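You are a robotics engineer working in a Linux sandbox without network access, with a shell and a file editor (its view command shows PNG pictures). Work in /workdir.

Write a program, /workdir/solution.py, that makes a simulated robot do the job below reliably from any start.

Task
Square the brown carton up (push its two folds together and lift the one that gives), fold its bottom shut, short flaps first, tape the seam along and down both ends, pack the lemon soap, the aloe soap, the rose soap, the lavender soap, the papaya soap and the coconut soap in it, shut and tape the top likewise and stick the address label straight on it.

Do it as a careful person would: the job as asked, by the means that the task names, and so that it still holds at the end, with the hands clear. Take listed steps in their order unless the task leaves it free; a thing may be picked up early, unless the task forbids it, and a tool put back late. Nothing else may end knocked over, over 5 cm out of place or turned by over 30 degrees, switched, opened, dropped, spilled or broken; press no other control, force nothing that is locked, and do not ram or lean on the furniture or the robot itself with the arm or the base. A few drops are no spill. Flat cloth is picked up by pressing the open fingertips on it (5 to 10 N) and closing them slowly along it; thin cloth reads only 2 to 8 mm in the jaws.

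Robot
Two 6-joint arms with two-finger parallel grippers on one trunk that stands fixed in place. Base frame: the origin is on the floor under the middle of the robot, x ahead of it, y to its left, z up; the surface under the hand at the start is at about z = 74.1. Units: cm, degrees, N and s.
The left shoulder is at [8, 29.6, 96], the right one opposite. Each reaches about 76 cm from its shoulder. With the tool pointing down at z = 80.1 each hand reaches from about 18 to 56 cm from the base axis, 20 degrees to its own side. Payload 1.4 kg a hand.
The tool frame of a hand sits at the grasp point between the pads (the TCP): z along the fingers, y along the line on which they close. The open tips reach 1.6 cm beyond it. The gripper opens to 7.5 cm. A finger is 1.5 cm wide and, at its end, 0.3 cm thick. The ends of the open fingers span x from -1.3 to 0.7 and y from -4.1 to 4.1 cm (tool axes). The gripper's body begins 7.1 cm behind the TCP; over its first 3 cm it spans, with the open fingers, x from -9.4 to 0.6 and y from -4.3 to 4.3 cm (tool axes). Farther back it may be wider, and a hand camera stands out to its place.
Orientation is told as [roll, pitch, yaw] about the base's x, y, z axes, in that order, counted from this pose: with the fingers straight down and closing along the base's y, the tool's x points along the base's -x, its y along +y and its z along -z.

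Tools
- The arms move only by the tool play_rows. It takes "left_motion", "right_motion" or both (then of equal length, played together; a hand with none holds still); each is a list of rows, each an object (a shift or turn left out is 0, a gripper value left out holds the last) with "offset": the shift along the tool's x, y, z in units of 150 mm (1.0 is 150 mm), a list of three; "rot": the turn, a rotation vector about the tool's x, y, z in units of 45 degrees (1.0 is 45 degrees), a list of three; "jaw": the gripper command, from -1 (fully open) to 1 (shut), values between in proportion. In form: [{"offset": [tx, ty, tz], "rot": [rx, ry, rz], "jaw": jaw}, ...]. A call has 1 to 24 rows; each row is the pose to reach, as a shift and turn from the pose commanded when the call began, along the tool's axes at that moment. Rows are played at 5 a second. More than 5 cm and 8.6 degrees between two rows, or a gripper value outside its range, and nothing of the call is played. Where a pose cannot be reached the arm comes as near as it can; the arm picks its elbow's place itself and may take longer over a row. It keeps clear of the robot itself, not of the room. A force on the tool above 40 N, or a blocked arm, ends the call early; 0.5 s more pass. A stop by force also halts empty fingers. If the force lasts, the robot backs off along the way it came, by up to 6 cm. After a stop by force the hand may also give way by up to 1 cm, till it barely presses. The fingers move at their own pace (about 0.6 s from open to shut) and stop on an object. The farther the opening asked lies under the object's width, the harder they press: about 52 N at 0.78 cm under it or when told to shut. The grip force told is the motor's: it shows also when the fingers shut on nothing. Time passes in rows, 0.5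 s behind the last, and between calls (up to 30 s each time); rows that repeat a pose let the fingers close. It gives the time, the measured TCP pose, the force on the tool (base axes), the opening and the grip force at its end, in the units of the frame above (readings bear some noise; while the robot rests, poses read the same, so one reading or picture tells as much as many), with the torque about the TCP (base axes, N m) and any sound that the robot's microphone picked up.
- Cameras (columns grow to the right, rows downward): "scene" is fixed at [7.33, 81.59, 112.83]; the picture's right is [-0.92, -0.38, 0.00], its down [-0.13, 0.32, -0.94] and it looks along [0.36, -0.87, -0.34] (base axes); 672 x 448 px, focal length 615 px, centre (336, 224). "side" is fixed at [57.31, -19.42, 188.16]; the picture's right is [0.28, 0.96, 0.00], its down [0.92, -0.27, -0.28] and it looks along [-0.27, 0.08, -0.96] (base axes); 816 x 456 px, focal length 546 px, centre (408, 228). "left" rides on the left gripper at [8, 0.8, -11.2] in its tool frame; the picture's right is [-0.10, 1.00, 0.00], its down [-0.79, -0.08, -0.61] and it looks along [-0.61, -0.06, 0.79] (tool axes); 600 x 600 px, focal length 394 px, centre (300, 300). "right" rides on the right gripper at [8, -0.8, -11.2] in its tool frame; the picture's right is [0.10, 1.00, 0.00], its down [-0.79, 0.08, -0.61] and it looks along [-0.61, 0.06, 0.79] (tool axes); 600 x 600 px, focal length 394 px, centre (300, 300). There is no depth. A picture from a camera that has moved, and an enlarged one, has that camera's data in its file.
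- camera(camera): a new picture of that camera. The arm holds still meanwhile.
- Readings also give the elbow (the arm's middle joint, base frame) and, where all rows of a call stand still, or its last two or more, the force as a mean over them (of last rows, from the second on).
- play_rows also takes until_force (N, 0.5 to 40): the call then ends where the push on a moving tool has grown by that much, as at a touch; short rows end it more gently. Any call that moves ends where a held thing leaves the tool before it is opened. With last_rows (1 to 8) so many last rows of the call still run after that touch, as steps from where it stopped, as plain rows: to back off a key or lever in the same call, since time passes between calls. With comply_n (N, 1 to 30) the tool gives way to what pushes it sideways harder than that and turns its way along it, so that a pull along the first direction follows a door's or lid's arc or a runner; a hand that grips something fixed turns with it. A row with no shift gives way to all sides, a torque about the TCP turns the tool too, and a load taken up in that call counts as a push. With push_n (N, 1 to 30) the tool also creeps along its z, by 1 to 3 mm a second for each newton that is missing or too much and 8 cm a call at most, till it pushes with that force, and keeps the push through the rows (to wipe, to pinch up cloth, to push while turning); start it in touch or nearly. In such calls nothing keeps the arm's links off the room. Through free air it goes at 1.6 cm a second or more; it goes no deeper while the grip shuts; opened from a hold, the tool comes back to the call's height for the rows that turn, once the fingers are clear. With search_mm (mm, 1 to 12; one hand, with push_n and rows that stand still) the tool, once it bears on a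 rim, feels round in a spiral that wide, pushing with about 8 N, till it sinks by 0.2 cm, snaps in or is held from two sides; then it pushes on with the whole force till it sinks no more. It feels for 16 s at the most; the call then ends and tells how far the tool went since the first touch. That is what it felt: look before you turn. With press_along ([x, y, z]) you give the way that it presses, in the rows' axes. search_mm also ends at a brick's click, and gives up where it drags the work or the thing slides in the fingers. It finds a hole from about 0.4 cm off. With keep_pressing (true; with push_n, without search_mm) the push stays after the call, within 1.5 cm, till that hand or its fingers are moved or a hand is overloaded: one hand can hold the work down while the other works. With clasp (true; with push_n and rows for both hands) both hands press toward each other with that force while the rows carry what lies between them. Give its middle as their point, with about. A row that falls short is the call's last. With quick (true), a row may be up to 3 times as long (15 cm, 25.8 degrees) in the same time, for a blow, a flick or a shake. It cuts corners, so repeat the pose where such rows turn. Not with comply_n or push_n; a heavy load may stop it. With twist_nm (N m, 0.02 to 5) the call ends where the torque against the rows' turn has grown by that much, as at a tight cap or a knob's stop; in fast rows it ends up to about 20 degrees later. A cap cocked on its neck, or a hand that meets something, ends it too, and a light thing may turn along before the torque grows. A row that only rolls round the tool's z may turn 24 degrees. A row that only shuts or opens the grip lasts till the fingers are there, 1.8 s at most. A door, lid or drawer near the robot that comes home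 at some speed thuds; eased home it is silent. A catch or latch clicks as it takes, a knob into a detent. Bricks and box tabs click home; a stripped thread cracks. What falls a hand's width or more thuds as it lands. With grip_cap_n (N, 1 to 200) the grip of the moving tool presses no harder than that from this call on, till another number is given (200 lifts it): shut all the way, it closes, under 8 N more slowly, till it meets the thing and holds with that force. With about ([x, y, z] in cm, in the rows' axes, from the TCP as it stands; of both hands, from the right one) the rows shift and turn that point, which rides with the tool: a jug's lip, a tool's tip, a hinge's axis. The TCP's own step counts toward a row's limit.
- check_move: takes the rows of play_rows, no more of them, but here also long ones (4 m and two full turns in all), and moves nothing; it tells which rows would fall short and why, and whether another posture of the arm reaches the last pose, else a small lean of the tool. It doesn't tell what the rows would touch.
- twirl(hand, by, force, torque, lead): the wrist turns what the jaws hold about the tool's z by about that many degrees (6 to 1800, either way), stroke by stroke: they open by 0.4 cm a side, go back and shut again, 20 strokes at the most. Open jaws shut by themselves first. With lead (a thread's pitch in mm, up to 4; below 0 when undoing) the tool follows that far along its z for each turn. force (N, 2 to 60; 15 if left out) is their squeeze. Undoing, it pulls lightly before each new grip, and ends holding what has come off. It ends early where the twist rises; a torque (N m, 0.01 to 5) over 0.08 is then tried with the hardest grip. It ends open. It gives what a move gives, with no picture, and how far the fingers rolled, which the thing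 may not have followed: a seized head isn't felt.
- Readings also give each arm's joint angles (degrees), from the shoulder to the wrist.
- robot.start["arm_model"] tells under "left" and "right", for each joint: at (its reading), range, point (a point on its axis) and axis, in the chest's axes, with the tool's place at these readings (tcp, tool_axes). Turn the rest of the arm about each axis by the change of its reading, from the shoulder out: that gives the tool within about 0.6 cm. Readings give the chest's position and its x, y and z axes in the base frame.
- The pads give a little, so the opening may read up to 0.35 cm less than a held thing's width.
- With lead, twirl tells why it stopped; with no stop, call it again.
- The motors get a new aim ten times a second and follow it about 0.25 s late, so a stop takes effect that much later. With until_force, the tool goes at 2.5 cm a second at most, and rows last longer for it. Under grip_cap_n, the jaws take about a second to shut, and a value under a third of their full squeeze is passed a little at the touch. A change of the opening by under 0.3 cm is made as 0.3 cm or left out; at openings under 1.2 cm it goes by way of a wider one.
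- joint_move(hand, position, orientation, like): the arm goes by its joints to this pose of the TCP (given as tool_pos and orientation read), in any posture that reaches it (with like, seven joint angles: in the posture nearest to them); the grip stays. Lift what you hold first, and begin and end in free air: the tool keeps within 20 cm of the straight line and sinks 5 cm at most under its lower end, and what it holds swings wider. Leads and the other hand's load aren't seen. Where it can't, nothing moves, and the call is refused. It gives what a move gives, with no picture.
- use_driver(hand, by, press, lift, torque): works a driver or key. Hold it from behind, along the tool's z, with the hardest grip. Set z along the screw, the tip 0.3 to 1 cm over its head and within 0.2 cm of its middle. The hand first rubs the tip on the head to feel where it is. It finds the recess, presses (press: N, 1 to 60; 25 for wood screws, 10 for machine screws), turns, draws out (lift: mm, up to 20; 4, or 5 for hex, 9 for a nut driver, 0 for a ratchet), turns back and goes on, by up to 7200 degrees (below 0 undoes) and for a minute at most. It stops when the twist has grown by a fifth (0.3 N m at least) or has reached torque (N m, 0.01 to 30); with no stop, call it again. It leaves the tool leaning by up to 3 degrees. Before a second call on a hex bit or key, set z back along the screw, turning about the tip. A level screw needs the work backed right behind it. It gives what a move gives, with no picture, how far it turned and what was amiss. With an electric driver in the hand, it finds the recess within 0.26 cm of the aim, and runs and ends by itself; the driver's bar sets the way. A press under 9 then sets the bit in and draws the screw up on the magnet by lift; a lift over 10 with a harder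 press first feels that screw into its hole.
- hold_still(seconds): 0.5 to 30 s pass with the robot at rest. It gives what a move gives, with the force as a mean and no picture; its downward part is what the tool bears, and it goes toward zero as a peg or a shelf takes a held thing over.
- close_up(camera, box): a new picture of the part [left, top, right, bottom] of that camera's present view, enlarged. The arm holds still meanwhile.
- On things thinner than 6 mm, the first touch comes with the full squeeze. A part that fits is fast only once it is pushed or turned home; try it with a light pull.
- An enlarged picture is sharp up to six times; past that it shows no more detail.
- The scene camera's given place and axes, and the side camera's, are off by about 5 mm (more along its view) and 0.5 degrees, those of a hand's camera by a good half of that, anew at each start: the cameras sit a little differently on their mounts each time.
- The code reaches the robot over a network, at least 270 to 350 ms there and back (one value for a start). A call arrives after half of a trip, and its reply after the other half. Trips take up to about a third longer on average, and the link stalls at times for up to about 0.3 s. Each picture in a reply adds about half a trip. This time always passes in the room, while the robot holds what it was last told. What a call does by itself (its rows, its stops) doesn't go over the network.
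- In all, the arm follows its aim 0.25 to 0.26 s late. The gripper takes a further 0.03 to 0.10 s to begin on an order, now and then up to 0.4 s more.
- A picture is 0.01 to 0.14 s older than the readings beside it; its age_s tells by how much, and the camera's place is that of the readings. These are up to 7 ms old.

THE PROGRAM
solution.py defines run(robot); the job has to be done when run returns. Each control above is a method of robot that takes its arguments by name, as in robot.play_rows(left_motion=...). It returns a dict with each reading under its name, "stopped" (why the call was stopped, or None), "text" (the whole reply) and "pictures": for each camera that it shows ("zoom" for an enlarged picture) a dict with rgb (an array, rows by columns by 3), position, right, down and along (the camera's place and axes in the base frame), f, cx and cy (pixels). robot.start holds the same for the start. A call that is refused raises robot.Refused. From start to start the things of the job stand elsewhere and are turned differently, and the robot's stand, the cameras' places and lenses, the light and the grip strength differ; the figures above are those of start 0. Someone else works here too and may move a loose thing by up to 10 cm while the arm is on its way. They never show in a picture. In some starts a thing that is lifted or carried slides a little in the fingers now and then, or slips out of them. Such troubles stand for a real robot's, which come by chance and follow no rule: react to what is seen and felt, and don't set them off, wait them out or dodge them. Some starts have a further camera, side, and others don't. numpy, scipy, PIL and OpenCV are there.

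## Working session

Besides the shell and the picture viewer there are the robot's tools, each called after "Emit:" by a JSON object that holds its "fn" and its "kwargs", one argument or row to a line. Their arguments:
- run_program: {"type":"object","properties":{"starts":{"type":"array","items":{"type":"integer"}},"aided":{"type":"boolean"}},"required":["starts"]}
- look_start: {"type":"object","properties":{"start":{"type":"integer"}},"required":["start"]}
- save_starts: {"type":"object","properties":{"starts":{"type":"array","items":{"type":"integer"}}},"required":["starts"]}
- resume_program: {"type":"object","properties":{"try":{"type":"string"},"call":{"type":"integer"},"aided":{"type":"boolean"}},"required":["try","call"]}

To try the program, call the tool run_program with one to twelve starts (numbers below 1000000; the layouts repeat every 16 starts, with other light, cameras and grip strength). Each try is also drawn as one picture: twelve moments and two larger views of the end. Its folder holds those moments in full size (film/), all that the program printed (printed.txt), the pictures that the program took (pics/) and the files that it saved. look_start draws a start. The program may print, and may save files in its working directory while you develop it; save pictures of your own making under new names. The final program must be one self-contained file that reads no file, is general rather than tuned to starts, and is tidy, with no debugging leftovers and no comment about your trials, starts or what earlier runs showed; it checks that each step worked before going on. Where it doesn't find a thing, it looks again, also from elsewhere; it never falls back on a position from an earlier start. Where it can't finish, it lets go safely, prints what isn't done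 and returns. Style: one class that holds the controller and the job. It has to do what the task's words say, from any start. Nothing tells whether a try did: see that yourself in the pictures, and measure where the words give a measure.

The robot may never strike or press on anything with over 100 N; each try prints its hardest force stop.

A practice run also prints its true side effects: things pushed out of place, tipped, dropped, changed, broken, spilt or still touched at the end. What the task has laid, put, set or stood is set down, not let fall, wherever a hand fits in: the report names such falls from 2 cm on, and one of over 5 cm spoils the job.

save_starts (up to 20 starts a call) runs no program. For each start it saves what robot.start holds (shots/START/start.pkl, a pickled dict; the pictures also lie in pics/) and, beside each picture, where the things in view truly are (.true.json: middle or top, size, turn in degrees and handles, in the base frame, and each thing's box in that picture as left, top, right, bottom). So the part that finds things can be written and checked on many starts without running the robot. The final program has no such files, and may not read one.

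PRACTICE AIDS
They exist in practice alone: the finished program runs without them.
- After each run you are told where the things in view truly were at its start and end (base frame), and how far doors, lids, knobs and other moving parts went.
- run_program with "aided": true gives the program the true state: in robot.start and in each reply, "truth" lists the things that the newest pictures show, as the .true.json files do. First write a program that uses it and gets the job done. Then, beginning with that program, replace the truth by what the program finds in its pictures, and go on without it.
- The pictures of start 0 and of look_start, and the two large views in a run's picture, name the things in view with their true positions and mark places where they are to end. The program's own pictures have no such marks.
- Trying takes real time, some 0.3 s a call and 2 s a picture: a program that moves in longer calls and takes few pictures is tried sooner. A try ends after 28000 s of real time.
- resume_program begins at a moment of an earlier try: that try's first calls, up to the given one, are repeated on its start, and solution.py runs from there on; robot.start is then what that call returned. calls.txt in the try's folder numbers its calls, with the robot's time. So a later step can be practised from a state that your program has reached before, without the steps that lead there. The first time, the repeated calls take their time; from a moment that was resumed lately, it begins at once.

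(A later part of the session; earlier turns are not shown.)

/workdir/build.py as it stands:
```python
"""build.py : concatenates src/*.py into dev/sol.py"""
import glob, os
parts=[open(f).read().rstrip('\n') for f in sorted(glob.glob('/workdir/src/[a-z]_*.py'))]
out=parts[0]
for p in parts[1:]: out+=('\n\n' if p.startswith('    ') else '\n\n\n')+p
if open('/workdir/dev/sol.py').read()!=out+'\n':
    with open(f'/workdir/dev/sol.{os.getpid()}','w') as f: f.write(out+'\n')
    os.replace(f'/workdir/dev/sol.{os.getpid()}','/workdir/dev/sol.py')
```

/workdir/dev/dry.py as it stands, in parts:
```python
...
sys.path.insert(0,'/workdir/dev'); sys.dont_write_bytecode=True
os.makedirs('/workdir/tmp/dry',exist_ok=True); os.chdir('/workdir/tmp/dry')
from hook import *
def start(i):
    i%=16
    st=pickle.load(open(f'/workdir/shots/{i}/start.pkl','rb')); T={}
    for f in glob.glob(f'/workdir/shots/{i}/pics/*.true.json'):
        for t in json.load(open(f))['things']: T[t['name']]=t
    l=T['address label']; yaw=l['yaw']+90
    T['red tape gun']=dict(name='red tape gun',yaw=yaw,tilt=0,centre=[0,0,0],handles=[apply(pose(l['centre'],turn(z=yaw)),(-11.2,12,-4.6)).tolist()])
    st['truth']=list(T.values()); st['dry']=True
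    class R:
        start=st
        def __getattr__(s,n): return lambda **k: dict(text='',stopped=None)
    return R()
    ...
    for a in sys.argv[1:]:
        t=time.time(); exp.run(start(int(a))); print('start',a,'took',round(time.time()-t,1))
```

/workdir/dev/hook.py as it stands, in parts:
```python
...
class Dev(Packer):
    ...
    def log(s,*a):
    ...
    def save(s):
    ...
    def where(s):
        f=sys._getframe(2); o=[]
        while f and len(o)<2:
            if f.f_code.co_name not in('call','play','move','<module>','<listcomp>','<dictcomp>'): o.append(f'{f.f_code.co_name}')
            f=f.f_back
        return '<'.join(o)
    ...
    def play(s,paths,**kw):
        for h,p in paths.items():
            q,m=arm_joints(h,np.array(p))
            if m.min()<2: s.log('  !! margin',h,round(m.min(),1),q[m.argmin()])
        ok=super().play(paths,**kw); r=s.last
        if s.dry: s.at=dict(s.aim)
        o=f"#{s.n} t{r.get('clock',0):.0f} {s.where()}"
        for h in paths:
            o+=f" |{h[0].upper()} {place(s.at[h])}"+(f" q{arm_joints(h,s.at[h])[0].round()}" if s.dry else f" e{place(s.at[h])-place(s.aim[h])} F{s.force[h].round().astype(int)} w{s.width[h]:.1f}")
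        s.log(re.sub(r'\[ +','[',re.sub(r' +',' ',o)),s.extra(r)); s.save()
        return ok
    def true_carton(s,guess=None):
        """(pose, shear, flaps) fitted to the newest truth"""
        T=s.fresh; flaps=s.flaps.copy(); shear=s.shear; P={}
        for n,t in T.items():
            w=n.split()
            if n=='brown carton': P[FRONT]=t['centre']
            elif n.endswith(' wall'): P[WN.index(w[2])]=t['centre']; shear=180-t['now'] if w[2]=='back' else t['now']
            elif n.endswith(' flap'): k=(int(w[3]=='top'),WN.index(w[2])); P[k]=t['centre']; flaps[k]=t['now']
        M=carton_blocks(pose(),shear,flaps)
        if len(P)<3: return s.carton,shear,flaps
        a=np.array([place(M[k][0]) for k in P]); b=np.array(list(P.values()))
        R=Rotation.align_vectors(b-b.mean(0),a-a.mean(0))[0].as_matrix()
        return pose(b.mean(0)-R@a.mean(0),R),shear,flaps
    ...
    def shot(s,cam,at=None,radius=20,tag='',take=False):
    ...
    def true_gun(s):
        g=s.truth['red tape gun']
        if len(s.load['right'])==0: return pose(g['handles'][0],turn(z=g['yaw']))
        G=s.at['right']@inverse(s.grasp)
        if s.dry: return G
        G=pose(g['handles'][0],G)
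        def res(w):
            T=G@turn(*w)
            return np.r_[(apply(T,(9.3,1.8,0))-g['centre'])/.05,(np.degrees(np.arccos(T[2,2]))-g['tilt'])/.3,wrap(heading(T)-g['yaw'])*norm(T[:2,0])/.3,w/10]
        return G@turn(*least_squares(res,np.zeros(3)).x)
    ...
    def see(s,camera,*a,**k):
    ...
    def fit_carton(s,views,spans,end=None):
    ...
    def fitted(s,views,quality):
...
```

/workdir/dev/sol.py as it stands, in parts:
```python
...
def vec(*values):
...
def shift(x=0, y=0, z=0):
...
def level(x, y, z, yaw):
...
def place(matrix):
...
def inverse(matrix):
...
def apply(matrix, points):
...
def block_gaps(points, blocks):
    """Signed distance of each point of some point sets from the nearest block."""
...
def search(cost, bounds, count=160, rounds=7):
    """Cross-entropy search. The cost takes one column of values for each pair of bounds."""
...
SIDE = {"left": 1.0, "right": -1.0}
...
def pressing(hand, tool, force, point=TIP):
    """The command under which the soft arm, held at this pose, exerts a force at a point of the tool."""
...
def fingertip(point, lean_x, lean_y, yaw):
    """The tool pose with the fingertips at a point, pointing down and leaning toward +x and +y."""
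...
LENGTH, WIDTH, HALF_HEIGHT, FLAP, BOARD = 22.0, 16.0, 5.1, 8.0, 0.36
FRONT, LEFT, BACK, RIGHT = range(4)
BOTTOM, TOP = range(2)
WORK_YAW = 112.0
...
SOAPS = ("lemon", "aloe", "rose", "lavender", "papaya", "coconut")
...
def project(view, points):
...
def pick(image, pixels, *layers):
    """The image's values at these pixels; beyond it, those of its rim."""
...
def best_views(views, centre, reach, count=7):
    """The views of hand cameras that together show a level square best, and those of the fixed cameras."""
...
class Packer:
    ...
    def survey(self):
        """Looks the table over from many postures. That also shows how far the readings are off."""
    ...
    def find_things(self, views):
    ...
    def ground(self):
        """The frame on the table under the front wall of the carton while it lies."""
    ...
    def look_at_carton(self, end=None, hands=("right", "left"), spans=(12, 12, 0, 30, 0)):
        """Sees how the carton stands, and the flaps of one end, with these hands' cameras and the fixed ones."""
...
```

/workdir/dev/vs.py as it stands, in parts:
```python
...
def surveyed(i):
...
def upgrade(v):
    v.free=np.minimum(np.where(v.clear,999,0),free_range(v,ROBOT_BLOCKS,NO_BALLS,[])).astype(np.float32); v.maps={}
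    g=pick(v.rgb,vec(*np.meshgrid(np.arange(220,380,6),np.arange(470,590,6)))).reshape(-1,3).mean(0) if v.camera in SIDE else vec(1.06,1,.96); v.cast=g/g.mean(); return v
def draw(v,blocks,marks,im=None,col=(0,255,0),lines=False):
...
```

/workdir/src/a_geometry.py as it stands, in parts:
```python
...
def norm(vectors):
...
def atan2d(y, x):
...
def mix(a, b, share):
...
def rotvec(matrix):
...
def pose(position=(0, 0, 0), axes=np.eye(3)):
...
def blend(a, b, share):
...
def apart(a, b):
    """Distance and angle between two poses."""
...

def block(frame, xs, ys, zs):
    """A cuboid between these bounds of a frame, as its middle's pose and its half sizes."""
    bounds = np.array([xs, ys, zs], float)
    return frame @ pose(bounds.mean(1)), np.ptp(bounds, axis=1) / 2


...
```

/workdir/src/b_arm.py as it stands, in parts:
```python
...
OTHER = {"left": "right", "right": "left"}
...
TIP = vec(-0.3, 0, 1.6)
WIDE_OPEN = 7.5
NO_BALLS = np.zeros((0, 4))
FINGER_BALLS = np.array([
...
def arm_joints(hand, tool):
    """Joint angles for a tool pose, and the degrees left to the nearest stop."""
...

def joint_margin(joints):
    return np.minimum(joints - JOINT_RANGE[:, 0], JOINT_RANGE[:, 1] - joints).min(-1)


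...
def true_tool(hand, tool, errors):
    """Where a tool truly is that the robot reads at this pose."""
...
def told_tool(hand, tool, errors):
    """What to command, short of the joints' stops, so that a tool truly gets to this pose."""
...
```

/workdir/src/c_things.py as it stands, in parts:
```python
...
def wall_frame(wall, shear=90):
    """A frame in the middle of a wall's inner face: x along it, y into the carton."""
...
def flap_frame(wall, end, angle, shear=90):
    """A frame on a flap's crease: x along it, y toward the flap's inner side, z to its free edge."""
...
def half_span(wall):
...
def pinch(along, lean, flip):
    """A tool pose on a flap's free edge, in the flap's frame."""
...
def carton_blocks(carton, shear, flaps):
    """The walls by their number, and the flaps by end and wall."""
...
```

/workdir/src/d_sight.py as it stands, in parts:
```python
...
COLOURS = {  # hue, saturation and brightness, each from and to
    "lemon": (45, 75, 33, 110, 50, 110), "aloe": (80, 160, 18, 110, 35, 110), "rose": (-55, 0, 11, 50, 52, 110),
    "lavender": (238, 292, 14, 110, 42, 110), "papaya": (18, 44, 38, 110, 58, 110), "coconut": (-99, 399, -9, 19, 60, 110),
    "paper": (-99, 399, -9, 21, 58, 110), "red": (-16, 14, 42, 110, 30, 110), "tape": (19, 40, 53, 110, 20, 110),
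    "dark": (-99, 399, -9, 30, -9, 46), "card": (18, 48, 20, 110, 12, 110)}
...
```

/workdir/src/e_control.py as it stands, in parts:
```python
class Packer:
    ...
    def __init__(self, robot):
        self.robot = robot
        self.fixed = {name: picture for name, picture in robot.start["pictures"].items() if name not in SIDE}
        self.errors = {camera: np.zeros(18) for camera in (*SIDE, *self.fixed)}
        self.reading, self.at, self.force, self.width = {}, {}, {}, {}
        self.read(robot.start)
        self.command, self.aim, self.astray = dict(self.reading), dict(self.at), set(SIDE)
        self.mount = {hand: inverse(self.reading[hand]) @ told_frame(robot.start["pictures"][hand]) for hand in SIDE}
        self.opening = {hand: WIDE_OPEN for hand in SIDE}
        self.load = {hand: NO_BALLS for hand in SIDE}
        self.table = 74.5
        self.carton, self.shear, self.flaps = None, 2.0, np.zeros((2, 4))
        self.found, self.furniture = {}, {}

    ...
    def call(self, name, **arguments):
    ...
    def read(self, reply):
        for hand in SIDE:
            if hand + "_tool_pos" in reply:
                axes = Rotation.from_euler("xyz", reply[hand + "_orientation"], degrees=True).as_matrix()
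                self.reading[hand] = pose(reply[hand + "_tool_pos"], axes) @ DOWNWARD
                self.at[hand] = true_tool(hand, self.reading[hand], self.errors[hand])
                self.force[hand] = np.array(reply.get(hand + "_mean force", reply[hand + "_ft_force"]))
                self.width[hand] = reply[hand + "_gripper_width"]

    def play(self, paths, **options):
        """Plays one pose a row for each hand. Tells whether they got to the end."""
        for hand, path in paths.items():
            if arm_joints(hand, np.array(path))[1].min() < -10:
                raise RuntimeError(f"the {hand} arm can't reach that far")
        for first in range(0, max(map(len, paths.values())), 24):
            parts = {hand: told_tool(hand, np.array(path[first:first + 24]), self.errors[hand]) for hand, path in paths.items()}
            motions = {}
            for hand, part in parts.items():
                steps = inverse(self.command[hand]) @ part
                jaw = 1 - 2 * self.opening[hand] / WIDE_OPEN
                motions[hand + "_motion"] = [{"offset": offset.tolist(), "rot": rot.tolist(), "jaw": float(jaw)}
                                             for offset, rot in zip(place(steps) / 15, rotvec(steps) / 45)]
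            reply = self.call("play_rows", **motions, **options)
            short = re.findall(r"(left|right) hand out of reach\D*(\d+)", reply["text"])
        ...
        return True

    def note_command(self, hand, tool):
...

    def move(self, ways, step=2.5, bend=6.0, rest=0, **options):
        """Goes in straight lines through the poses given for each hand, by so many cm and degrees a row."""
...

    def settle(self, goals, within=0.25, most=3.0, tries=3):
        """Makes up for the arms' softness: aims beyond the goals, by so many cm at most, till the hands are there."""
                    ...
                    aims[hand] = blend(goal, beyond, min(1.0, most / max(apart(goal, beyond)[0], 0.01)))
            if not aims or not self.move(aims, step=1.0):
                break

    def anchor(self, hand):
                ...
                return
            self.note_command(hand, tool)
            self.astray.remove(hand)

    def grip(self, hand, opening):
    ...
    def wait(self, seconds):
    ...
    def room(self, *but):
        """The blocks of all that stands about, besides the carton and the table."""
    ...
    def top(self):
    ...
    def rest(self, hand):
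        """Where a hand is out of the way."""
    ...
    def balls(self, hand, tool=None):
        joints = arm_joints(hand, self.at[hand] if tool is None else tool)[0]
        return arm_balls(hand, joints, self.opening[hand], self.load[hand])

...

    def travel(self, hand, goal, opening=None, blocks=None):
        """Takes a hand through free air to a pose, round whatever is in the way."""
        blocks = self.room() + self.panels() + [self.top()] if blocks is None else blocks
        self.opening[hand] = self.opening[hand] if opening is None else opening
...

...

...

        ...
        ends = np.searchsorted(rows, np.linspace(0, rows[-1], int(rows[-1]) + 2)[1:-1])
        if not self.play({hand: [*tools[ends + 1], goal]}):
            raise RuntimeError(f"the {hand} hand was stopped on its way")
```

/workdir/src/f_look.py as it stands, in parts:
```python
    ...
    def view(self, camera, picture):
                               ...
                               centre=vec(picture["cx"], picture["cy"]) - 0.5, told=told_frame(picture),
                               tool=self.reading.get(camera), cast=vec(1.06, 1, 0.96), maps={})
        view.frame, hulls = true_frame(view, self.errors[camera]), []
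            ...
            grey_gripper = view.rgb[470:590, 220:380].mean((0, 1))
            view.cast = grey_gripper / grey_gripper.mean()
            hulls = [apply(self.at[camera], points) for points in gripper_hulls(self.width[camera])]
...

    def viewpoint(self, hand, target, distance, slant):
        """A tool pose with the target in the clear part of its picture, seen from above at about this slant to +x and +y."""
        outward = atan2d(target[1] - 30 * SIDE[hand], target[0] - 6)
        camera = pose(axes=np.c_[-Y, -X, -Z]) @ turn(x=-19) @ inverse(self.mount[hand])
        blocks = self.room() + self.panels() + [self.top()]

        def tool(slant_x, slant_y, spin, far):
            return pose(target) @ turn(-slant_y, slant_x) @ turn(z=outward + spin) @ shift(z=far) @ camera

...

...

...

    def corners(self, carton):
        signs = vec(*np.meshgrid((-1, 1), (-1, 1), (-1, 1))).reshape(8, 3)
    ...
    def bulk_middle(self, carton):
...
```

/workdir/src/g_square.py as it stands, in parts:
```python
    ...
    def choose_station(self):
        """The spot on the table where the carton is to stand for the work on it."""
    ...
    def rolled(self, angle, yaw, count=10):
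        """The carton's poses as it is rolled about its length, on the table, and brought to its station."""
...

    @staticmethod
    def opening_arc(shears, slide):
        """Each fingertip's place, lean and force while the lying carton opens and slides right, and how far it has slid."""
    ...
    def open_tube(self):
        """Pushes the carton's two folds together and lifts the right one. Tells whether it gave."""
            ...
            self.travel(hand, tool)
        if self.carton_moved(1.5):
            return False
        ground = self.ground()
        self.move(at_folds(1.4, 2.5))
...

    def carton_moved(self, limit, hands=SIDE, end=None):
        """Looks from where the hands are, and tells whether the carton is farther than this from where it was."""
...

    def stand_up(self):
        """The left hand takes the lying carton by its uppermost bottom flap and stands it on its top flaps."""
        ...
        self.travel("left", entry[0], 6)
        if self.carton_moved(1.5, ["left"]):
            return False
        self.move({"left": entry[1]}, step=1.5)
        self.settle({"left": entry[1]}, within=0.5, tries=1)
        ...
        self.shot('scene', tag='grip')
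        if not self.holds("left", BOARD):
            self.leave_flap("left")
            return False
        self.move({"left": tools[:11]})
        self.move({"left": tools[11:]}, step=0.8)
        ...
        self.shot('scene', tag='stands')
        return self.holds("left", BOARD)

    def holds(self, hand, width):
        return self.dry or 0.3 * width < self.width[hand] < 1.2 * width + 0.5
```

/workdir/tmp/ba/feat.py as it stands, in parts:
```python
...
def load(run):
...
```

```bash
cd /workdir && cat > tmp/t2.py <<'E'
import sys; sys.path.insert(0,'/workdir/dev')
from vs import *
R={n:[] for n in SOAPS+('board',)}
for i in range(15):
    V,sp,e,T=surveyed(i); V=[upgrade(v) for v in V]; F=pickle.load(open(f'/workdir/tmp/found{i}.pkl','rb'))
    for n in R:
        S,h=F['furniture'][n if n!='board' else 'soap board'][0]
        for v in best_views(V,place(S),4,6):
            P=apply(S,(vec([-.75,.75],0,1) if n!='board' else vec([-.93,.93],.93,1))*h); u=project(v,P)
            if (pick(v.free,u)>50).all():
                b=pick(cv2.GaussianBlur(v.rgb,(0,0),1),u)
                R[n].append(np.r_[[cv2.cvtColor((b/c/255).astype(np.float32)[None],cv2.COLOR_RGB2HSV)[0,0]*[1,100,100] for c in (v.cast,v.cast**.5*vec(1.03,1,.98),vec(1.06,1,.96))]].ravel())
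for n,a in R.items():
    a=np.array(a); a[:,::3]=(a[:,::3]+60)%360-60
    print(n,*[np.percentile(a[:,k],[3,50,97]).round().astype(int).tolist() for k in (0,1,2,3,4,6,7)])
E
OMP_NUM_THREADS=1 python3 tmp/t2.py
```

```text
lemon [45, 54, 73] [30, 54, 67] [66, 87, 100] [45, 54, 71] [32, 54, 67] [45, 54, 69] [33, 54, 67]
aloe [101, 112, 131] [22, 33, 41] [52, 70, 89] [101, 112, 129] [22, 33, 41] [99, 110, 129] [22, 34, 42]
rose [-46, -20, 9] [13, 29, 35] [66, 88, 98] [-38, -21, 2] [13, 29, 35] [-42, -20, 3] [14, 28, 35]
lavender [248, 259, 270] [16, 30, 36] [56, 80, 99] [249, 260, 270] [16, 31, 36] [245, 259, 281] [16, 30, 36]
papaya [25, 32, 58] [23, 59, 72] [63, 88, 99] [25, 32, 48] [23, 57, 72] [24, 32, 44] [23, 57, 72]
coconut [23, 183, 224] [2, 7, 17] [71, 96, 106] [40, 185, 220] [2, 7, 13] [23, 177, 239] [2, 7, 13]
board [26, 39, 122] [4, 25, 37] [45, 67, 93] [26, 41, 139] [4, 26, 37] [23, 40, 145] [4, 27, 37]
```

```bash
cd /workdir && sed -i 's/for c in (v.cast,v.cast\*\*.5\*vec(1.03,1,.98),vec(1.06,1,.96))/for c in (1,v.cast**.3,v.cast**.6)/' tmp/t2.py && OMP_NUM_THREADS=1 python3 tmp/t2.py
```

```text
lemon [40, 49, 59] [36, 58, 70] [70, 92, 100] [42, 51, 63] [34, 57, 69] [43, 52, 67] [32, 56, 68]
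aloe [86, 101, 117] [24, 36, 44] [52, 70, 88] [92, 103, 118] [23, 35, 43] [98, 107, 122] [22, 34, 42]
rose [-25, -11, 6] [19, 32, 39] [70, 93, 100] [-26, -13, 3] [17, 31, 38] [-33, -16, 1] [15, 30, 37]
lavender [-47, 272, 290] [14, 27, 34] [53, 76, 94] [257, 269, 284] [15, 29, 35] [253, 264, 274] [16, 29, 35]
papaya [23, 30, 38] [30, 61, 74] [65, 93, 100] [24, 31, 39] [28, 60, 74] [24, 31, 44] [26, 59, 73]
coconut [-11, 48, 237] [0, 6, 19] [71, 96, 100] [11, 100, 248] [1, 4, 14] [32, 155, 230] [1, 5, 12]
board [15, 35, 83] [10, 34, 43] [48, 70, 96] [25, 36, 94] [8, 31, 41] [26, 38, 102] [6, 29, 39]
```

```bash
cd /workdir && python3 - <<'E'
p='/workdir/src/d_sight.py'; s=open(p).read()
a=s.index('    "lemon": (45'); b=s.index('    "paper": (')
s=s[:a]+'''    "lemon": (40, 72, 30, 110, 55, 110), "aloe": (80, 150, 18, 110, 35, 110), "rose": (-48, 6, 12, 50, 55, 110),
    "lavender": (238, 297, 11, 110, 42, 110), "papaya": (18, 42, 42, 110, 58, 110), "coconut": (-99, 399, -9, 19, 60, 110),
'''+s[b:]
open(p,'w').write(s)
p='/workdir/src/f_look.py'; s=open(p).read()
s=s.replace("cast=vec(1.06, 1, 0.96)","cast=1.0").replace("view.cast = grey_gripper / grey_gripper.mean()","view.cast = (grey_gripper / grey_gripper.mean())**0.3")
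open(p,'w').write(s)
p='/workdir/dev/vs.py'; s=open(p).read()
s=s.replace("vec(1.06,1,.96); v.cast=g/g.mean()","vec(1,1,1); v.cast=(g/g.mean())**.3")
open(p,'w').write(s)
E
export OMP_NUM_THREADS=1; python3 build.py; (python3 tmp/t3.py 8 9 10 11 12 13 14 15 > tmp/a.txt 2>&1 &) ; python3 tmp/t3.py 0 1 2 3 4 5 6 7 >/dev/null; sleep 8; tail -1 tmp/a.txt; for n in lemon aloe rose lavender papaya coconut gun label FIT; do echo $n $(grep -h " $n " tmp/find*.txt | grep -o "q[01]\...." | sort | head -4); done; grep -h -o "err.*" tmp/find*.txt | tr -d 'er[]' | awk '{for(i=1;i<=4;i++){s[i]+=$i; q[i]+=$i*$i; a=($i<0?-$i:$i); if(a>m[i])m[i]=a}; n++} END{for(i=1;i<=4;i++)print s[i]/n, sqrt(q[i]/n), m[i]}'
```

```text
15 station [38.8 -7.  75.6] flat [44.   7.6 75.6] 17
lemon q0.83 q0.86 q0.87 q0.87
aloe q0.83 q0.85 q0.86 q0.87
rose q0.75 q0.88 q0.89 q0.89
lavender q0.84 q0.85 q0.87 q0.87
papaya q0.75 q0.77 q0.77 q0.77
coconut q0.87 q0.89 q0.91 q0.92
gun q0.86 q0.89 q0.90 q0.91
label q0.93 q0.93 q0.94 q0.94
FIT q0.79 q0.89 q0.89 q0.90
-0.00763889 0.123884 0.3
0.0215278 0.125 0.4
-0.113889 0.192209 0.5
-0.0243056 1.08349 3.3
```

```bash
cd /workdir && python3 - <<'E'
p='/workdir/dev/hook.py'; s=open(p).read()
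s+='''    def begin(s):
        """survey + finding; in dry runs the stored result"""
        if s.dry:
            s.__dict__.update(pickle.load(open(f"/workdir/tmp/found{s.robot.start['number']}.pkl",'rb')))
            for h in SIDE: s.reading[h]=s.command[h]=s.at[h]=s.aim[h]=s.rest(h)
        else: s.find_things(s.survey()); s.choose_station(); s.log('station',s.station); s.save()
    def resisted(s,*a): return 9 if s.dry else super().resisted(*a)
    def holds(s,*a): return s.dry or super().holds(*a)
'''
open(p,'w').write(s)
p='/workdir/dev/dry.py'; s=open(p).read()
s=s.replace("st['dry']=True","st['dry']=True; st['number']=i").replace("t=time.time(); exp.run(start(int(a))); print","t=time.time(); print('START',a)\n        try: exp.run(start(int(a)))\n        except RuntimeError as e: print('ERROR',e)\n        print")
open(p,'w').write(s)
p='/workdir/src/g_square.py'; s=open(p).read()
s=s.replace("return self.dry or 0.3","return 0.3")
open(p,'w').write(s)
p='/workdir/dev/hook.py'; s=open(p).read()
s=s.replace("        if s.dry: s.at=dict(s.aim)\n","        if s.dry: s.at=dict(s.aim); s.reading=dict(s.command)\n")
open(p,'w').write(s)
E
cat > dev/exp.py <<'E'
from hook import *
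def run(robot):
    s=Dev(robot); s.begin()
    s.open_tube(); s.look_at_carton(spans=(12,12,0,30,40)); s.stand_up()
E
cat > dryall.sh <<'E'
#!/bin/bash
# dryall.sh PATTERN : dry run of all layouts; matching log lines joined per layout
export OMP_NUM_THREADS=1; cd /workdir; python3 build.py
DRY=a python3 dev/dry.py ${A:-0 1 2 3 4 5 6 7} > tmp/dry_a.txt 2>&1 &
DRY=b python3 dev/dry.py ${B:-8 9 10 11 12 13 14 15} > tmp/dry_b.txt 2>&1; wait
cat tmp/dry_a.txt tmp/dry_b.txt | grep -E "^START|ERROR|Error|!!|$1" | sed -E 's/ +/ /g; s/\[ /[/g' | tr '\n' ';' | sed 's/START/\n/g'; echo
E
chmod +x dryall.sh; sed -i "s#os.makedirs('/workdir/tmp/dry',exist_ok=True); os.chdir('/workdir/tmp/dry')#D='/workdir/tmp/dry'+os.environ.get('DRY',''); os.makedirs(D,exist_ok=True); os.chdir(D)#" dev/dry.py; ./dryall.sh "^arc|^stand"
```

```text
 0;arc left 10 0.0;arc right 10 0.0;stand [8. 61.1 0.6 45. ] 6.6;
 1;arc left 10 0.0;arc right 10 0.0;stand [0.9 36.2 1. 11.6] 0.6;
 2;arc left 10 0.0;arc right 10 0.0;stand [0.2 36.3 0.8 21. ] 1.1;
 3;arc left 10 0.0;arc right 10 0.0;stand [1.7 35.1 0.1 30.7] 1.9;
 4;arc left -9 1.2;arc right 10 0.0;stand [-7.3 56.8 0.5 45. ] 26.9;
 5;arc left 10 0.0;arc right 10 0.0;stand [2. 47.9 0.7 13.6] 1.0;
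 6;arc left 10 0.0;arc right 10 0.0;stand [0.4 37.9 0.3 15.7] 0.8;
 7;arc left 10 0.0;arc right 10 0.0;stand [2. 45.5 0.3 26.2] 1.8;
 8;arc left 10 0.0;arc right 10 0.0;stand [1.1 33.2 0.7 22.5] 1.2;
 9;arc left 10 0.0;arc right 10 0.0;stand [1. 37. 0.4 34. ] 2.3;
 10;arc left 10 0.0;arc right 10 0.0;stand [3.7 46.5 0.3 39.5] 3.5;
 11;arc left 10 0.0;arc right 10 0.0;stand [3.2 36.7 0.3 39.7] 3.2;
 12;arc left 17 1.0;arc right 10 0.0;stand [1.2 36.3 0.5 41.2] 3.2;
 13;arc left 10 0.0;arc right 10 0.0;stand [0.8 34.9 0.9 24.3] 1.4;
 14;arc left 10 0.0;arc right 10 0.0;stand [1.6 32.6 0.5 20.2] 1.0;
 15;arc left 10 0.0;arc right 10 0.0;stand [1. 37.3 0.6 18.7] 1.0;
```

```bash
cd /workdir && python3 - <<'E'
p='/workdir/src/g_square.py'; s=open(p).read()
s=s.replace('''    @staticmethod
    def opening_arc''','''    def make_room(self):
        """Two fingertips slide the flat carton away from the trunk, if it lies too near to be opened and taken."""
        middle = self.ground() @ shift(y=-WIDTH / 2)
        outline = vec(*np.meshgrid(np.linspace(-13, 13, 7), np.linspace(-19.5, 19.5, 7)), 0.6).reshape(-1, 3)

        def cost(x, y, yaw):
            points = apply(level(x, y, self.table, yaw), outline)
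            crowding = np.maximum(3 - block_gaps(points, self.room()), 0).max(-1)
            return 4 * crowding**2 + ((vec(x - 45, y - self.station[1], yaw + 8)[:, 0] / vec(4, 12, 15))**2).sum(-1)

        x, y, _ = place(middle)
        (far, y, yaw), _ = search(cost, [(x, x + 15), (y - 6, y + 6), (-20, 20)])
        self.log('room', x, far, y, yaw)
        if far < x + 2.5:
            return
        self.opening.update(left=0, right=0)
        goal = level(far, y, self.table, yaw)

        def tips(frame, height, force=(0, 0, 0)):
            return {hand: pressing(hand, frame @ fingertip((0, 11 * SIDE[hand], height), 0, -10 * SIDE[hand], 0), force) for hand in SIDE}

        for hand, tool in tips(middle, 4).items():
            self.travel(hand, tool)
        self.move(tips(middle, 0.8, -6 * Z), step=0.6)
        self.move(tips(goal, 0.8, vec(2, 0, -6)), step=0.8, rest=2)
        self.move({hand: shift(z=vec(0, 5)) @ self.at[hand] for hand in SIDE})
        self.carton = goal @ inverse(middle) @ self.carton
        self.look_at_carton()

    @staticmethod
    def opening_arc''')
open(p,'w').write(s)
E
sed -i 's/    s.open_tube();/    s.make_room(); s.open_tube();/' dev/exp.py;  ./dryall.sh "^room|^stand" | sed -E 's/([0-9]\.[0-9])[0-9]+/\1/g'
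```

```text
 0;room 33.7 38.6 -13.1 -11.3;stand [3.3 38.3 0.1 31.5] 2.2;
 1;room 47.2 47.2 -7.0 -8.0;stand [0.9 36.2 1. 11.6] 0.6;
 2;room 38.8 42.6 -3.9 -1.4;stand [1.4 34.3 0.1 20.5] 1.1;
 3;room 41.5 44.9 3.9 -5.9;stand [1.1 32.5 0.7 20. ] 1.0;
 4;room 27.7 39.9 -1.2 -6.8;stand [1.5 35.6 0.1 28.5] 1.8;
 5;room 42.1 44.7 -18.3 -7.5; !! margin left -2.2 [41.6 81.8 13.8 80.7 80.7 22.1]; !! margin left -2.2 [41.6 87.1 14.7 76.8 82.3 21.9]; !! margin left -2.2 [37.4 86.6 14.5 73.7 84.3 30.5]; !! margin left -0.9 [37.4 82.3 21.4 80.6 84.3 30.5];stand [1.9 37. 0.8 14.9] 0.8;
 6;room 42.8 44.8 -8.4 -7.1;stand [0.4 37.9 0.3 15.7] 0.8;
 7;room 41.6 45.0 -7.0 -8.0;stand [1.3 39.2 0.6 17.8] 1.0;
 8;room 44.2 44.9 -3.0 -6.8;stand [1.1 33.2 0.7 22.5] 1.2;
 9;room 39.5 43.0 -9.8 0.5;stand [0.8 34.9 0.5 24.7] 1.3;
 10;room 36.7 41.3 -5.8 -9.5;stand [1.8 35.7 0.3 28.6] 1.8;
 11;room 35.6 40.2 -17.0 -6.0;stand [1.6 36.2 0.6 28.1] 1.7;
 12;room 36.1 40.8 -0.3 -0.8;stand [1.3 32.2 0.4 28. ] 1.6;
 13;room 41.2 44.5 -1.5 -1.2;stand [0.7 33.4 0.3 17.5] 0.8;
 14;room 43.9 43.9 -1.5 -1.5;stand [1.6 32.6 0.5 20.2] 1.0;
 15;room 43.5 44.8 -5.5 -6.9;stand [1. 37.3 0.6 18.7] 1.0;
```

```bash
cd /workdir
python3 - <<'E'
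p='/workdir/src/e_control.py'; s=open(p).read()
a=s.index("    def play("); b=s.index("    def move(")
s=s[:a]+'''    def play(self, paths):
        """Plays one pose a row for each hand."""
        commands = {}
        for hand, path in paths.items():
            if arm_joints(hand, np.array(path))[1].min() < -10:
                raise RuntimeError(f"the {hand} arm can't reach that far")
            bearing = pressing(hand, np.array(path), *self.load[hand][1:])
            commands[hand] = np.r_[[self.command[hand]], told_tool(hand, bearing, self.errors[hand])]
        commands = in_rows(commands, 4.8, 8.3)
        for first in range(0, max(map(len, commands.values())), 24):
            motions = {}
            for hand, rows in commands.items():
                steps = inverse(self.command[hand]) @ rows[first:first + 24]
                jaw = 1 - 2 * self.opening[hand] / WIDE_OPEN
                motions[hand + "_motion"] = [{"offset": offset.tolist(), "rot": rot.tolist(), "jaw": float(jaw)}
                                             for offset, rot in zip(place(steps) / 15, rotvec(steps) / 45)]
            reply = self.call("play_rows", **motions)
            short = re.search(r"hand out of reach\\D*(\\d+)", reply["text"])
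            for hand, rows in commands.items():
                self.command[hand] = self.reading[hand] if reply["stopped"] else rows[:first + (int(short[1]) if short else 24)][-1]
            if reply["stopped"] or short:
                self.astray.update(paths)
                self.aim.update({hand: self.at[hand] for hand in paths})
                raise RuntimeError(reply["stopped"] or "a pose is out of reach")
        self.aim.update({hand: path[-1] for hand, path in paths.items()})

'''+s[b:]
a=s.index("    def move("); b=s.index("    def settle(")
s=s[:a]+'''    def move(self, ways, step=2.5, bend=6.0, rest=0):
        """Goes in straight lines through the poses given for each hand, by so many cm and degrees a row."""
        paths = in_rows({hand: np.r_[[self.aim[hand]], np.reshape(way, (-1, 4, 4))] for hand, way in ways.items()}, step, bend)
        self.play({hand: [*path] + [path[-1]] * rest for hand, path in paths.items()})

'''+s[b:]
s=s.replace('''            if not aims or not self.move(aims, step=1.0):
                break
''','''            if aims:
                self.move(aims, step=1.0)
''')
s=s.replace("            self.note_command(hand, tool)\n","            self.command[hand], self.aim[hand] = tool, self.at[hand]\n")
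s=s.replace("self.load = {hand: NO_BALLS for hand in SIDE}","self.load = {hand: NO_LOAD for hand in SIDE}").replace("self.opening[hand], self.load[hand])","self.opening[hand], self.load[hand][0])")
s=s.replace('''        if not self.play({hand: [*tools[ends + 1], goal]}):
            raise RuntimeError(f"the {hand} hand was stopped on its way")
''','''        self.play({hand: [*tools[ends + 1], goal]})

    def plan_touch(self, hand, points, other=None):
        """A stance of the shut hand, as its pose with the tips at the origin, in which it can press down on these points."""
        self.opening[hand] = 0
        points = np.reshape(points, (-1, 3))

        def stance(lean_x, lean_y, yaw):
            return fingertip((0, 0, 0), lean_x, lean_y, outward(hand, points[0]) + yaw)

        def cost(*values):
            return (self.risk(hand, pose(points) @ stance(*values), self.room(), self.panels(), other)
                    + ((vec(*values)[:, 0] / vec(35, 35, 120))**2).sum(-1))

        values, risk = search(cost, [(-45, 45), (-45, 45), (-110, 110)])
        self.log('touch', hand, values, round(risk, 1))
        return stance(*values)
''')
s=s.replace('''    def resisted(''','''    def holds(self, hand, width):
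        return width - min(0.9, 0.7 * width) < self.width[hand] < width + 0.6

    def take_up(self, hand, frame, balls, weight):
        """Notes that a hand now carries a thing which these balls cover."""
        centres = apply(inverse(self.at[hand]) @ frame, balls[:, :3])
        self.load[hand] = np.c_[centres, balls[:, 3]], weight * Z, np.average(centres, 0, balls[:, 3]**3)

    def resisted(''')
s=s.replace("    def travel(self, hand, goal, opening=None, blocks=None):","    def travel(self, hand, goal, opening=None):").replace("self.room() + self.panels() + [self.top()] if blocks is None else blocks","self.room() + self.panels() + [self.top()]")
open(p,'w').write(s)

p='/workdir/src/a_geometry.py'; s=open(p).read()
s=s.replace('''def block(frame''','''def in_rows(ways, step, bend):
    """Divides equally long lists of poses alike, into rows of at most so many cm and degrees. Drops the first pose."""
    counts = np.max([np.divide(apart(way[:-1], way[1:]), [[step], [bend]]) for way in ways.values()], (0, 1)).astype(int) + 1
    return {name: np.array([blend(way[leg], way[leg + 1], (row + 1) / count) for leg, count in enumerate(counts) for row in range(count)])
            for name, way in ways.items()}


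def block(frame''')
open(p,'w').write(s)

p='/workdir/src/b_arm.py'; s=open(p).read()
s=s.replace("NO_BALLS = np.zeros((0, 4))","NO_LOAD = np.zeros((0, 4)), 0 * Z, TIP  # balls, weight and centre")
s=s.replace('''def joint_margin''','''def outward(hand, point):
    return atan2d(point[1] - 30 * SIDE[hand], point[0] - 6)


def joint_margin''')
open(p,'w').write(s)

p='/workdir/src/f_look.py'; s=open(p).read()
s=s.replace("        outward = atan2d(target[1] - 30 * SIDE[hand], target[0] - 6)\n","").replace("outward + spin","outward(hand, target) + spin")
s=s.replace('''            self.at[hand] = true_tool(hand, self.reading[hand], self.errors[hand])
            self.note_command(hand, self.command[hand])
''','''            self.at[hand], self.aim[hand] = true_tool(hand, np.array([self.reading[hand], self.command[hand]]), self.errors[hand])
''')
open(p,'w').write(s)

p='/workdir/src/g_square.py'; s=open(p).read()
s=s[:s.index("    def holds(")].rstrip()+'''

    def square_walls(self):
        """Both hands hold the standing carton by its flaps and shear it so far past square that it springs back to it."""
        if not self.holds("left", BOARD):
            grasp = self.plan_pinch("left", BACK, self.carton, np.array([self.shear, 90, 135]), np.zeros(3))[0]
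            self.take_flap("left", BACK, grasp)
        self.look_at_carton(BOTTOM, ["right"], (6, 6, 0, 20, 20))
        beyond = 142 if self.shear < 90 else 90 - 2.5 * (self.shear - 90)
        shears = np.r_[np.linspace(self.shear, beyond, 13), np.linspace(beyond, 90, 7)]
        goal = self.rolled(0, WORK_YAW)[-1]
        cartons = np.array([blend(self.carton, goal, min(step / 8, 1)) for step in range(len(shears))])

        def frames(wall):
            return cartons @ flap_frame(wall, BOTTOM, mix(self.flaps[BOTTOM, wall], 0, np.arange(len(shears)) / 3), shears)

        ways = {"left": frames(BACK) @ inverse(frames(BACK)[0]) @ self.at["left"]}
        grasp = self.plan_pinch("right", RIGHT, cartons[::4], shears[::4], 0 * shears[::4], ways["left"][::4])[0]
        self.take_flap("right", RIGHT, grasp)
        ways["right"] = frames(RIGHT) @ grasp
        self.move({hand: way[:13] for hand, way in ways.items()})
        self.shot('side', tag='sheared')
        self.wait(6)
        self.move({hand: way[13:] for hand, way in ways.items()})
        self.carton, self.shear = goal, 90.0
        for hand in SIDE:
            self.leave_flap(hand)
'''
s=s.replace('''        x, y, _ = place(middle)
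        (far, y, yaw), _ = search(cost, [(x, x + 15), (y - 6, y + 6), (-20, 20)])
        self.log('room', x, far, y, yaw)
        if far < x + 2.5:
            return
        self.opening.update(left=0, right=0)
        goal = level(far, y, self.table, yaw)

        def tips(frame, height, force=(0, 0, 0)):
            return {hand: pressing(hand, frame @ fingertip((0, 11 * SIDE[hand], height), 0, -10 * SIDE[hand], 0), force) for hand in SIDE}
''','''        x, y, _ = place(middle)
        (far, y, yaw), _ = search(cost, [(x, x + 15), (y - 6, y + 6), (-20, 20)])
        self.log('room', vec(x, far, y, yaw))
        if min(far, 43) < x + 2.5:
            return
        goal = level(far, y, self.table, yaw)
        stances = {hand: self.plan_touch(hand, apply(np.array([middle, goal]), (0, 12 * SIDE[hand], 1.5)), self.rest(OTHER[hand]))
                   for hand in SIDE}

        def tips(frame, height, force=(0, 0, 0)):
            return {hand: pressing(hand, pose(apply(frame, (0, 12 * SIDE[hand], height))) @ stances[hand], force) for hand in SIDE}
''')
open(p,'w').write(s)

p='/workdir/dev/hook.py'; s=open(p).read()
s=s.replace("        ok=super().play(paths,**kw); r=s.last\n","        try: super().play(paths)\n        finally: s.played(paths)\n    def played(s,paths):\n        r=getattr(s,'last',dict(text=''))\n").replace("        return ok\n    def true_carton","    def true_carton").replace("('call','play','move',","('call','play','played','move',").replace("len(s.load['right'])==0","len(s.load['right'][0])==0")
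open(p,'w').write(s)
p='/workdir/dev/vs.py'; s=open(p).read(); open(p,'w').write(s.replace("NO_BALLS","NO_LOAD[0]"))
E
cat > src/h_flaps.py <<'E'
    # Flaps

    def plan_pinch(self, hand, wall, cartons, shears, angles, other=None):
        """The best grip on a bottom flap, in the flap's frame, for taking it through these states, and its risk."""
        self.opening[hand] = 0
        flaps = self.flaps.tolist()
        flaps[BOTTOM][wall] = angles
        panels = [part for name, part in carton_blocks(cartons, shears, flaps).items() if name != (BOTTOM, wall)]
        frames = cartons @ flap_frame(wall, BOTTOM, angles, shears)
        other = self.rest(OTHER[hand])[None] if other is None else other

        def cost(*values):
            return (self.risk(hand, frames @ pinch(*values), self.room(), panels, other) + np.abs(values[1][:, 0]) / 60
                    + self.risk(hand, frames[0] @ shift(z=5) @ pinch(*values), self.room(), other=other[0]))

        values, risk = search(cost, [(4.5 - half_span(wall), half_span(wall) - 4.5), (-40, 40), (-1, 1)])
        self.log('pinch', hand, wall, values, round(risk, 1))
        return pinch(*values), risk

    def take_flap(self, hand, wall, grasp):
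        def tool(height):
            return self.carton @ flap_frame(wall, BOTTOM, self.flaps[BOTTOM, wall], self.shear) @ shift(z=height) @ grasp

        self.travel(hand, tool(5), 4)
        self.check_carton([hand])
        self.move({hand: tool(0)}, step=1.5)
        self.settle({hand: tool(0)}, within=0.5, tries=1)
        self.grip(hand, 0)
        if not self.holds(hand, BOARD):
            raise RuntimeError("the fingers missed the flap")

    def leave_flap(self, hand):
        self.aim[hand] = self.at[hand]
        self.grip(hand, 4)
        self.move({hand: shift(z=2) @ self.aim[hand] @ shift(z=-5)})

    def start_short_flap(self, wall, angle=55):
        """Twists a short flap in between the long ones. Pushing it would only shear the open tube."""
        bends = np.linspace(self.flaps[BOTTOM, wall], angle, 10)
        plans = {hand: self.plan_pinch(hand, wall, self.carton, self.shear, bends[::3]) for hand in SIDE}
        hand = min(plans, key=lambda name: plans[name][1])
        self.travel(OTHER[hand], self.rest(OTHER[hand]))
        self.take_flap(hand, wall, plans[hand][0])
        tools = self.carton @ flap_frame(wall, BOTTOM, bends, self.shear) @ plans[hand][0]
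        self.move({hand: tools}, bend=7.5)
        self.wait(3)
        self.move({hand: tools[:4:-1]})
        self.flaps[BOTTOM, wall] = 0.55 * angle
        self.leave_flap(hand)

    def share_out(self, walls):
        """Which hand takes which of two opposite walls."""
        leftward = [place(self.carton @ wall_frame(wall))[1] for wall in walls]
        return {"right": walls[np.argmin(leftward)], "left": walls[np.argmax(leftward)]}

    def plan_fold(self, hand, end, wall, angle, alongs, other, keep_out=()):
        """How a fingertip, somewhere between two places along a flap, bends it to an angle."""
        self.opening[hand] = 0
        rest, share = self.flaps[end, wall], np.linspace(0, 1, 9)
        angles = mix(rest - 28, angle, share)
        frames = self.carton @ flap_frame(wall, end, angles, self.shear)
        faces, radius = frames[:, :3, 1], np.interp(angles, [45, 90], [5.8, 5.2])
        flaps = self.flaps.tolist()
        flaps[end][wall] = np.maximum(angles, max(rest, 35))
        panels = carton_blocks(self.carton, self.shear, flaps)
        touched = [panels.pop((end, wall)), panels.pop((end, (wall + 2) % 4)), panels.pop(wall)]
        blocks = [*self.room(*SOAPS), *panels.values(), *keep_out]

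        def way(along, *values):
            lean_x, lean_y, yaw = (mix(first, first + change, share) for first, change in zip(values[:3], values[3:]))
            return fingertip(apply(frames, vec(along, -BOARD - 0.3, radius)), lean_x, lean_y, outward(hand, place(self.carton)) + yaw)

        def cost(*values):
            tools = way(*values)
            glancing = np.maximum(np.interp(angles, [-30, 50], [-0.5, 0.35]) - (tools[..., :3, 2] * faces).sum(-1), 0).max(-1)
            return (self.risk(hand, tools, blocks, touched, other, 1.5) + 20 * glancing
                    + norm(vec(*values[4:]))[:, 0] / 30 + ((vec(*values[:3])[:, 0] / vec(8, 50, 50))**2).sum(-1))

        values, risk = search(cost, [alongs] + [(-size, size) for size in (45, 45, 105, 25, 25, 15)])
        self.log('fold', hand, wall, values, round(risk, 1))
        moment = np.clip(0.06 * (angles - rest), 0, np.interp(angles, [0, 40, 150], [1, 1.6, 3])) * half_span(wall)
        tools = way(*values)
        return SimpleNamespace(end=end, wall=wall, angles=angles, along=values[0], tools=tools,
                               aims=pressing(hand, tools, (moment / radius)[:, None] * faces))

    def plan_pair(self, end, walls, angles, alongs, keep_out=()):
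        """How both hands bend two opposite flaps, in line with each other so that the carton stays put."""
        walls = self.share_out(walls)
        across = half_span(walls["right"] + 1)
        for_left = block(self.carton @ flap_frame(walls["right"], end, 0, self.shear), (-4, 4), (across + 1, across + 9), (0, 22))
        right = self.plan_fold("right", end, walls["right"], angles["right"], alongs, self.rest("left"), [for_left, *keep_out])
        left = self.plan_fold("left", end, walls["left"], angles["left"], (-right.along,) * 2, right.tools)
        return {"right": right, "left": left}

    def fold(self, plans, seconds):
        for hand, plan in plans.items():
            self.travel(hand, shift(z=4) @ plan.tools[0])
        self.check_carton(plans)
        self.move({hand: plan.tools[0] for hand, plan in plans.items()})
        self.settle({hand: plan.tools[0] for hand, plan in plans.items()}, within=0.5, tries=1)
        self.move({hand: plan.aims[1:] for hand, plan in plans.items()}, step=1.2)
        self.shot('scene', tag='bent')
        self.wait(seconds)
        for plan in plans.values():
            self.flaps[plan.end, plan.wall] = plan.angles[-1]

    def unfold(self, plans):
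        """Lets bent flaps spring back as far as they will, and lifts the fingers off them."""
        self.move({hand: [*plan.tools[:4:-1], shift(z=9) @ plan.tools[5]] for hand, plan in plans.items()})
        for plan in plans.values():
            self.flaps[plan.end, plan.wall] = 0.6 * plan.angles[-1]

    def crease(self, end, walls, angle, seconds):
        plans = self.plan_pair(end, walls, dict.fromkeys(SIDE, angle), (4 - half_span(walls[0]), half_span(walls[0]) - 4))
        self.fold(plans, seconds)
        self.unfold(plans)

    def tuck_top(self):
        """Folds the short top flaps in, and a long one over them.

        The right flap meets the soaps before it is bent enough to stay, so it is held down meanwhile.
        """
        walls = self.share_out((FRONT, BACK))
        long_flap = self.carton @ flap_frame(walls["left"], TOP, 0)
        sweep = block(long_flap, (-LENGTH / 2, LENGTH / 2), (0, FLAP - 1), (0, FLAP - 1))
        away = -np.sign(apply(inverse(self.carton @ flap_frame(self.share_out((LEFT, RIGHT))["right"], TOP, 0)), place(long_flap))[0])
        plans = self.plan_pair(TOP, (LEFT, RIGHT), {"left": 158, "right": 114}, sorted(away * vec(2.5, 4.5)), [sweep])
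        self.fold(plans, 15)
        self.move({"right": pressing("right", plans["right"].tools[-1], -12 * Z)}, step=1)
        self.unfold({"left": plans["left"]})
        self.shot('side', tag='short')
        plans["left"] = self.plan_fold("left", TOP, walls["left"], 85, (-7, 7), None)
        self.fold({"left": plans["left"]}, 3)
        for hand in SIDE:
            self.unfold({hand: plans[hand]})
E
cat > dev/exp.py <<'E'
from hook import *
def run(robot):
    s=Dev(robot); s.begin()
    s.make_room(); s.open_tube(); s.look_at_carton(spans=(12,12,0,30,40)); s.stand_up(); s.square_walls()
    s.look_at_carton(BOTTOM,spans=(12,12,0,30,30))
    for w in (RIGHT,LEFT): s.start_short_flap(w)
    s.look_at_carton(BOTTOM,spans=(12,12,0,30,30))
    s.crease(BOTTOM,(LEFT,RIGHT),158,15); s.look_at_carton(BOTTOM,spans=(12,12,0,30,10))
    s.crease(BOTTOM,(FRONT,BACK),90,8); s.look_at_carton(BOTTOM,spans=(12,12,0,30,10))
E
python3 - <<'E'
p='/workdir/src/g_square.py'; s=open(p).read()
a=s.index("    def carton_moved"); b=s.index("    def stand_up")
s=s[:a]+s[b:]
s=s.replace('''        if self.carton_moved(1.5):
            return False
''','''        self.check_carton(SIDE)
''').replace('''        if self.carton_moved(1.5, ["left"]):
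            return False
''','''        self.check_carton(["left"])
''').replace('''        if not self.holds("left", BOARD):
            self.leave_flap("left")
            return False
''','''        if not self.holds("left", BOARD):
            raise RuntimeError("the fingers missed the flap")
''').replace('''        return self.holds("left", BOARD)
''','')
open(p,'w').write(s)
p='/workdir/src/f_look.py'; s=open(p).read()
s=s.replace('''    def corners(''','''    def check_carton(self, hands):
        """Makes sure, from where these hands are, that the carton is still where they are about to touch it."""
        before, target = self.carton, self.bulk_middle(self.carton)
        found = self.fit_carton([self.see(camera, target) for camera in (*hands, *self.fixed)], (12, 12, 0, 30, 0))
        if not found or np.dot(apart(before, self.carton), (1, 0.15)) > 1.5:
            raise RuntimeError("the carton has moved")

    def corners(''')
open(p,'w').write(s)
E
./dryall.sh "^touch|^pinch|^fold|took" | sed -E 's/(pinch|fold|touch) (l|r)[a-z]+( [0-9])? \[[^]]*\]/\1 \2\3/g'
```

```text
NameError: name 'NO_BALLS' is not defined;NameError: name 'NO_BALLS' is not defined;
```

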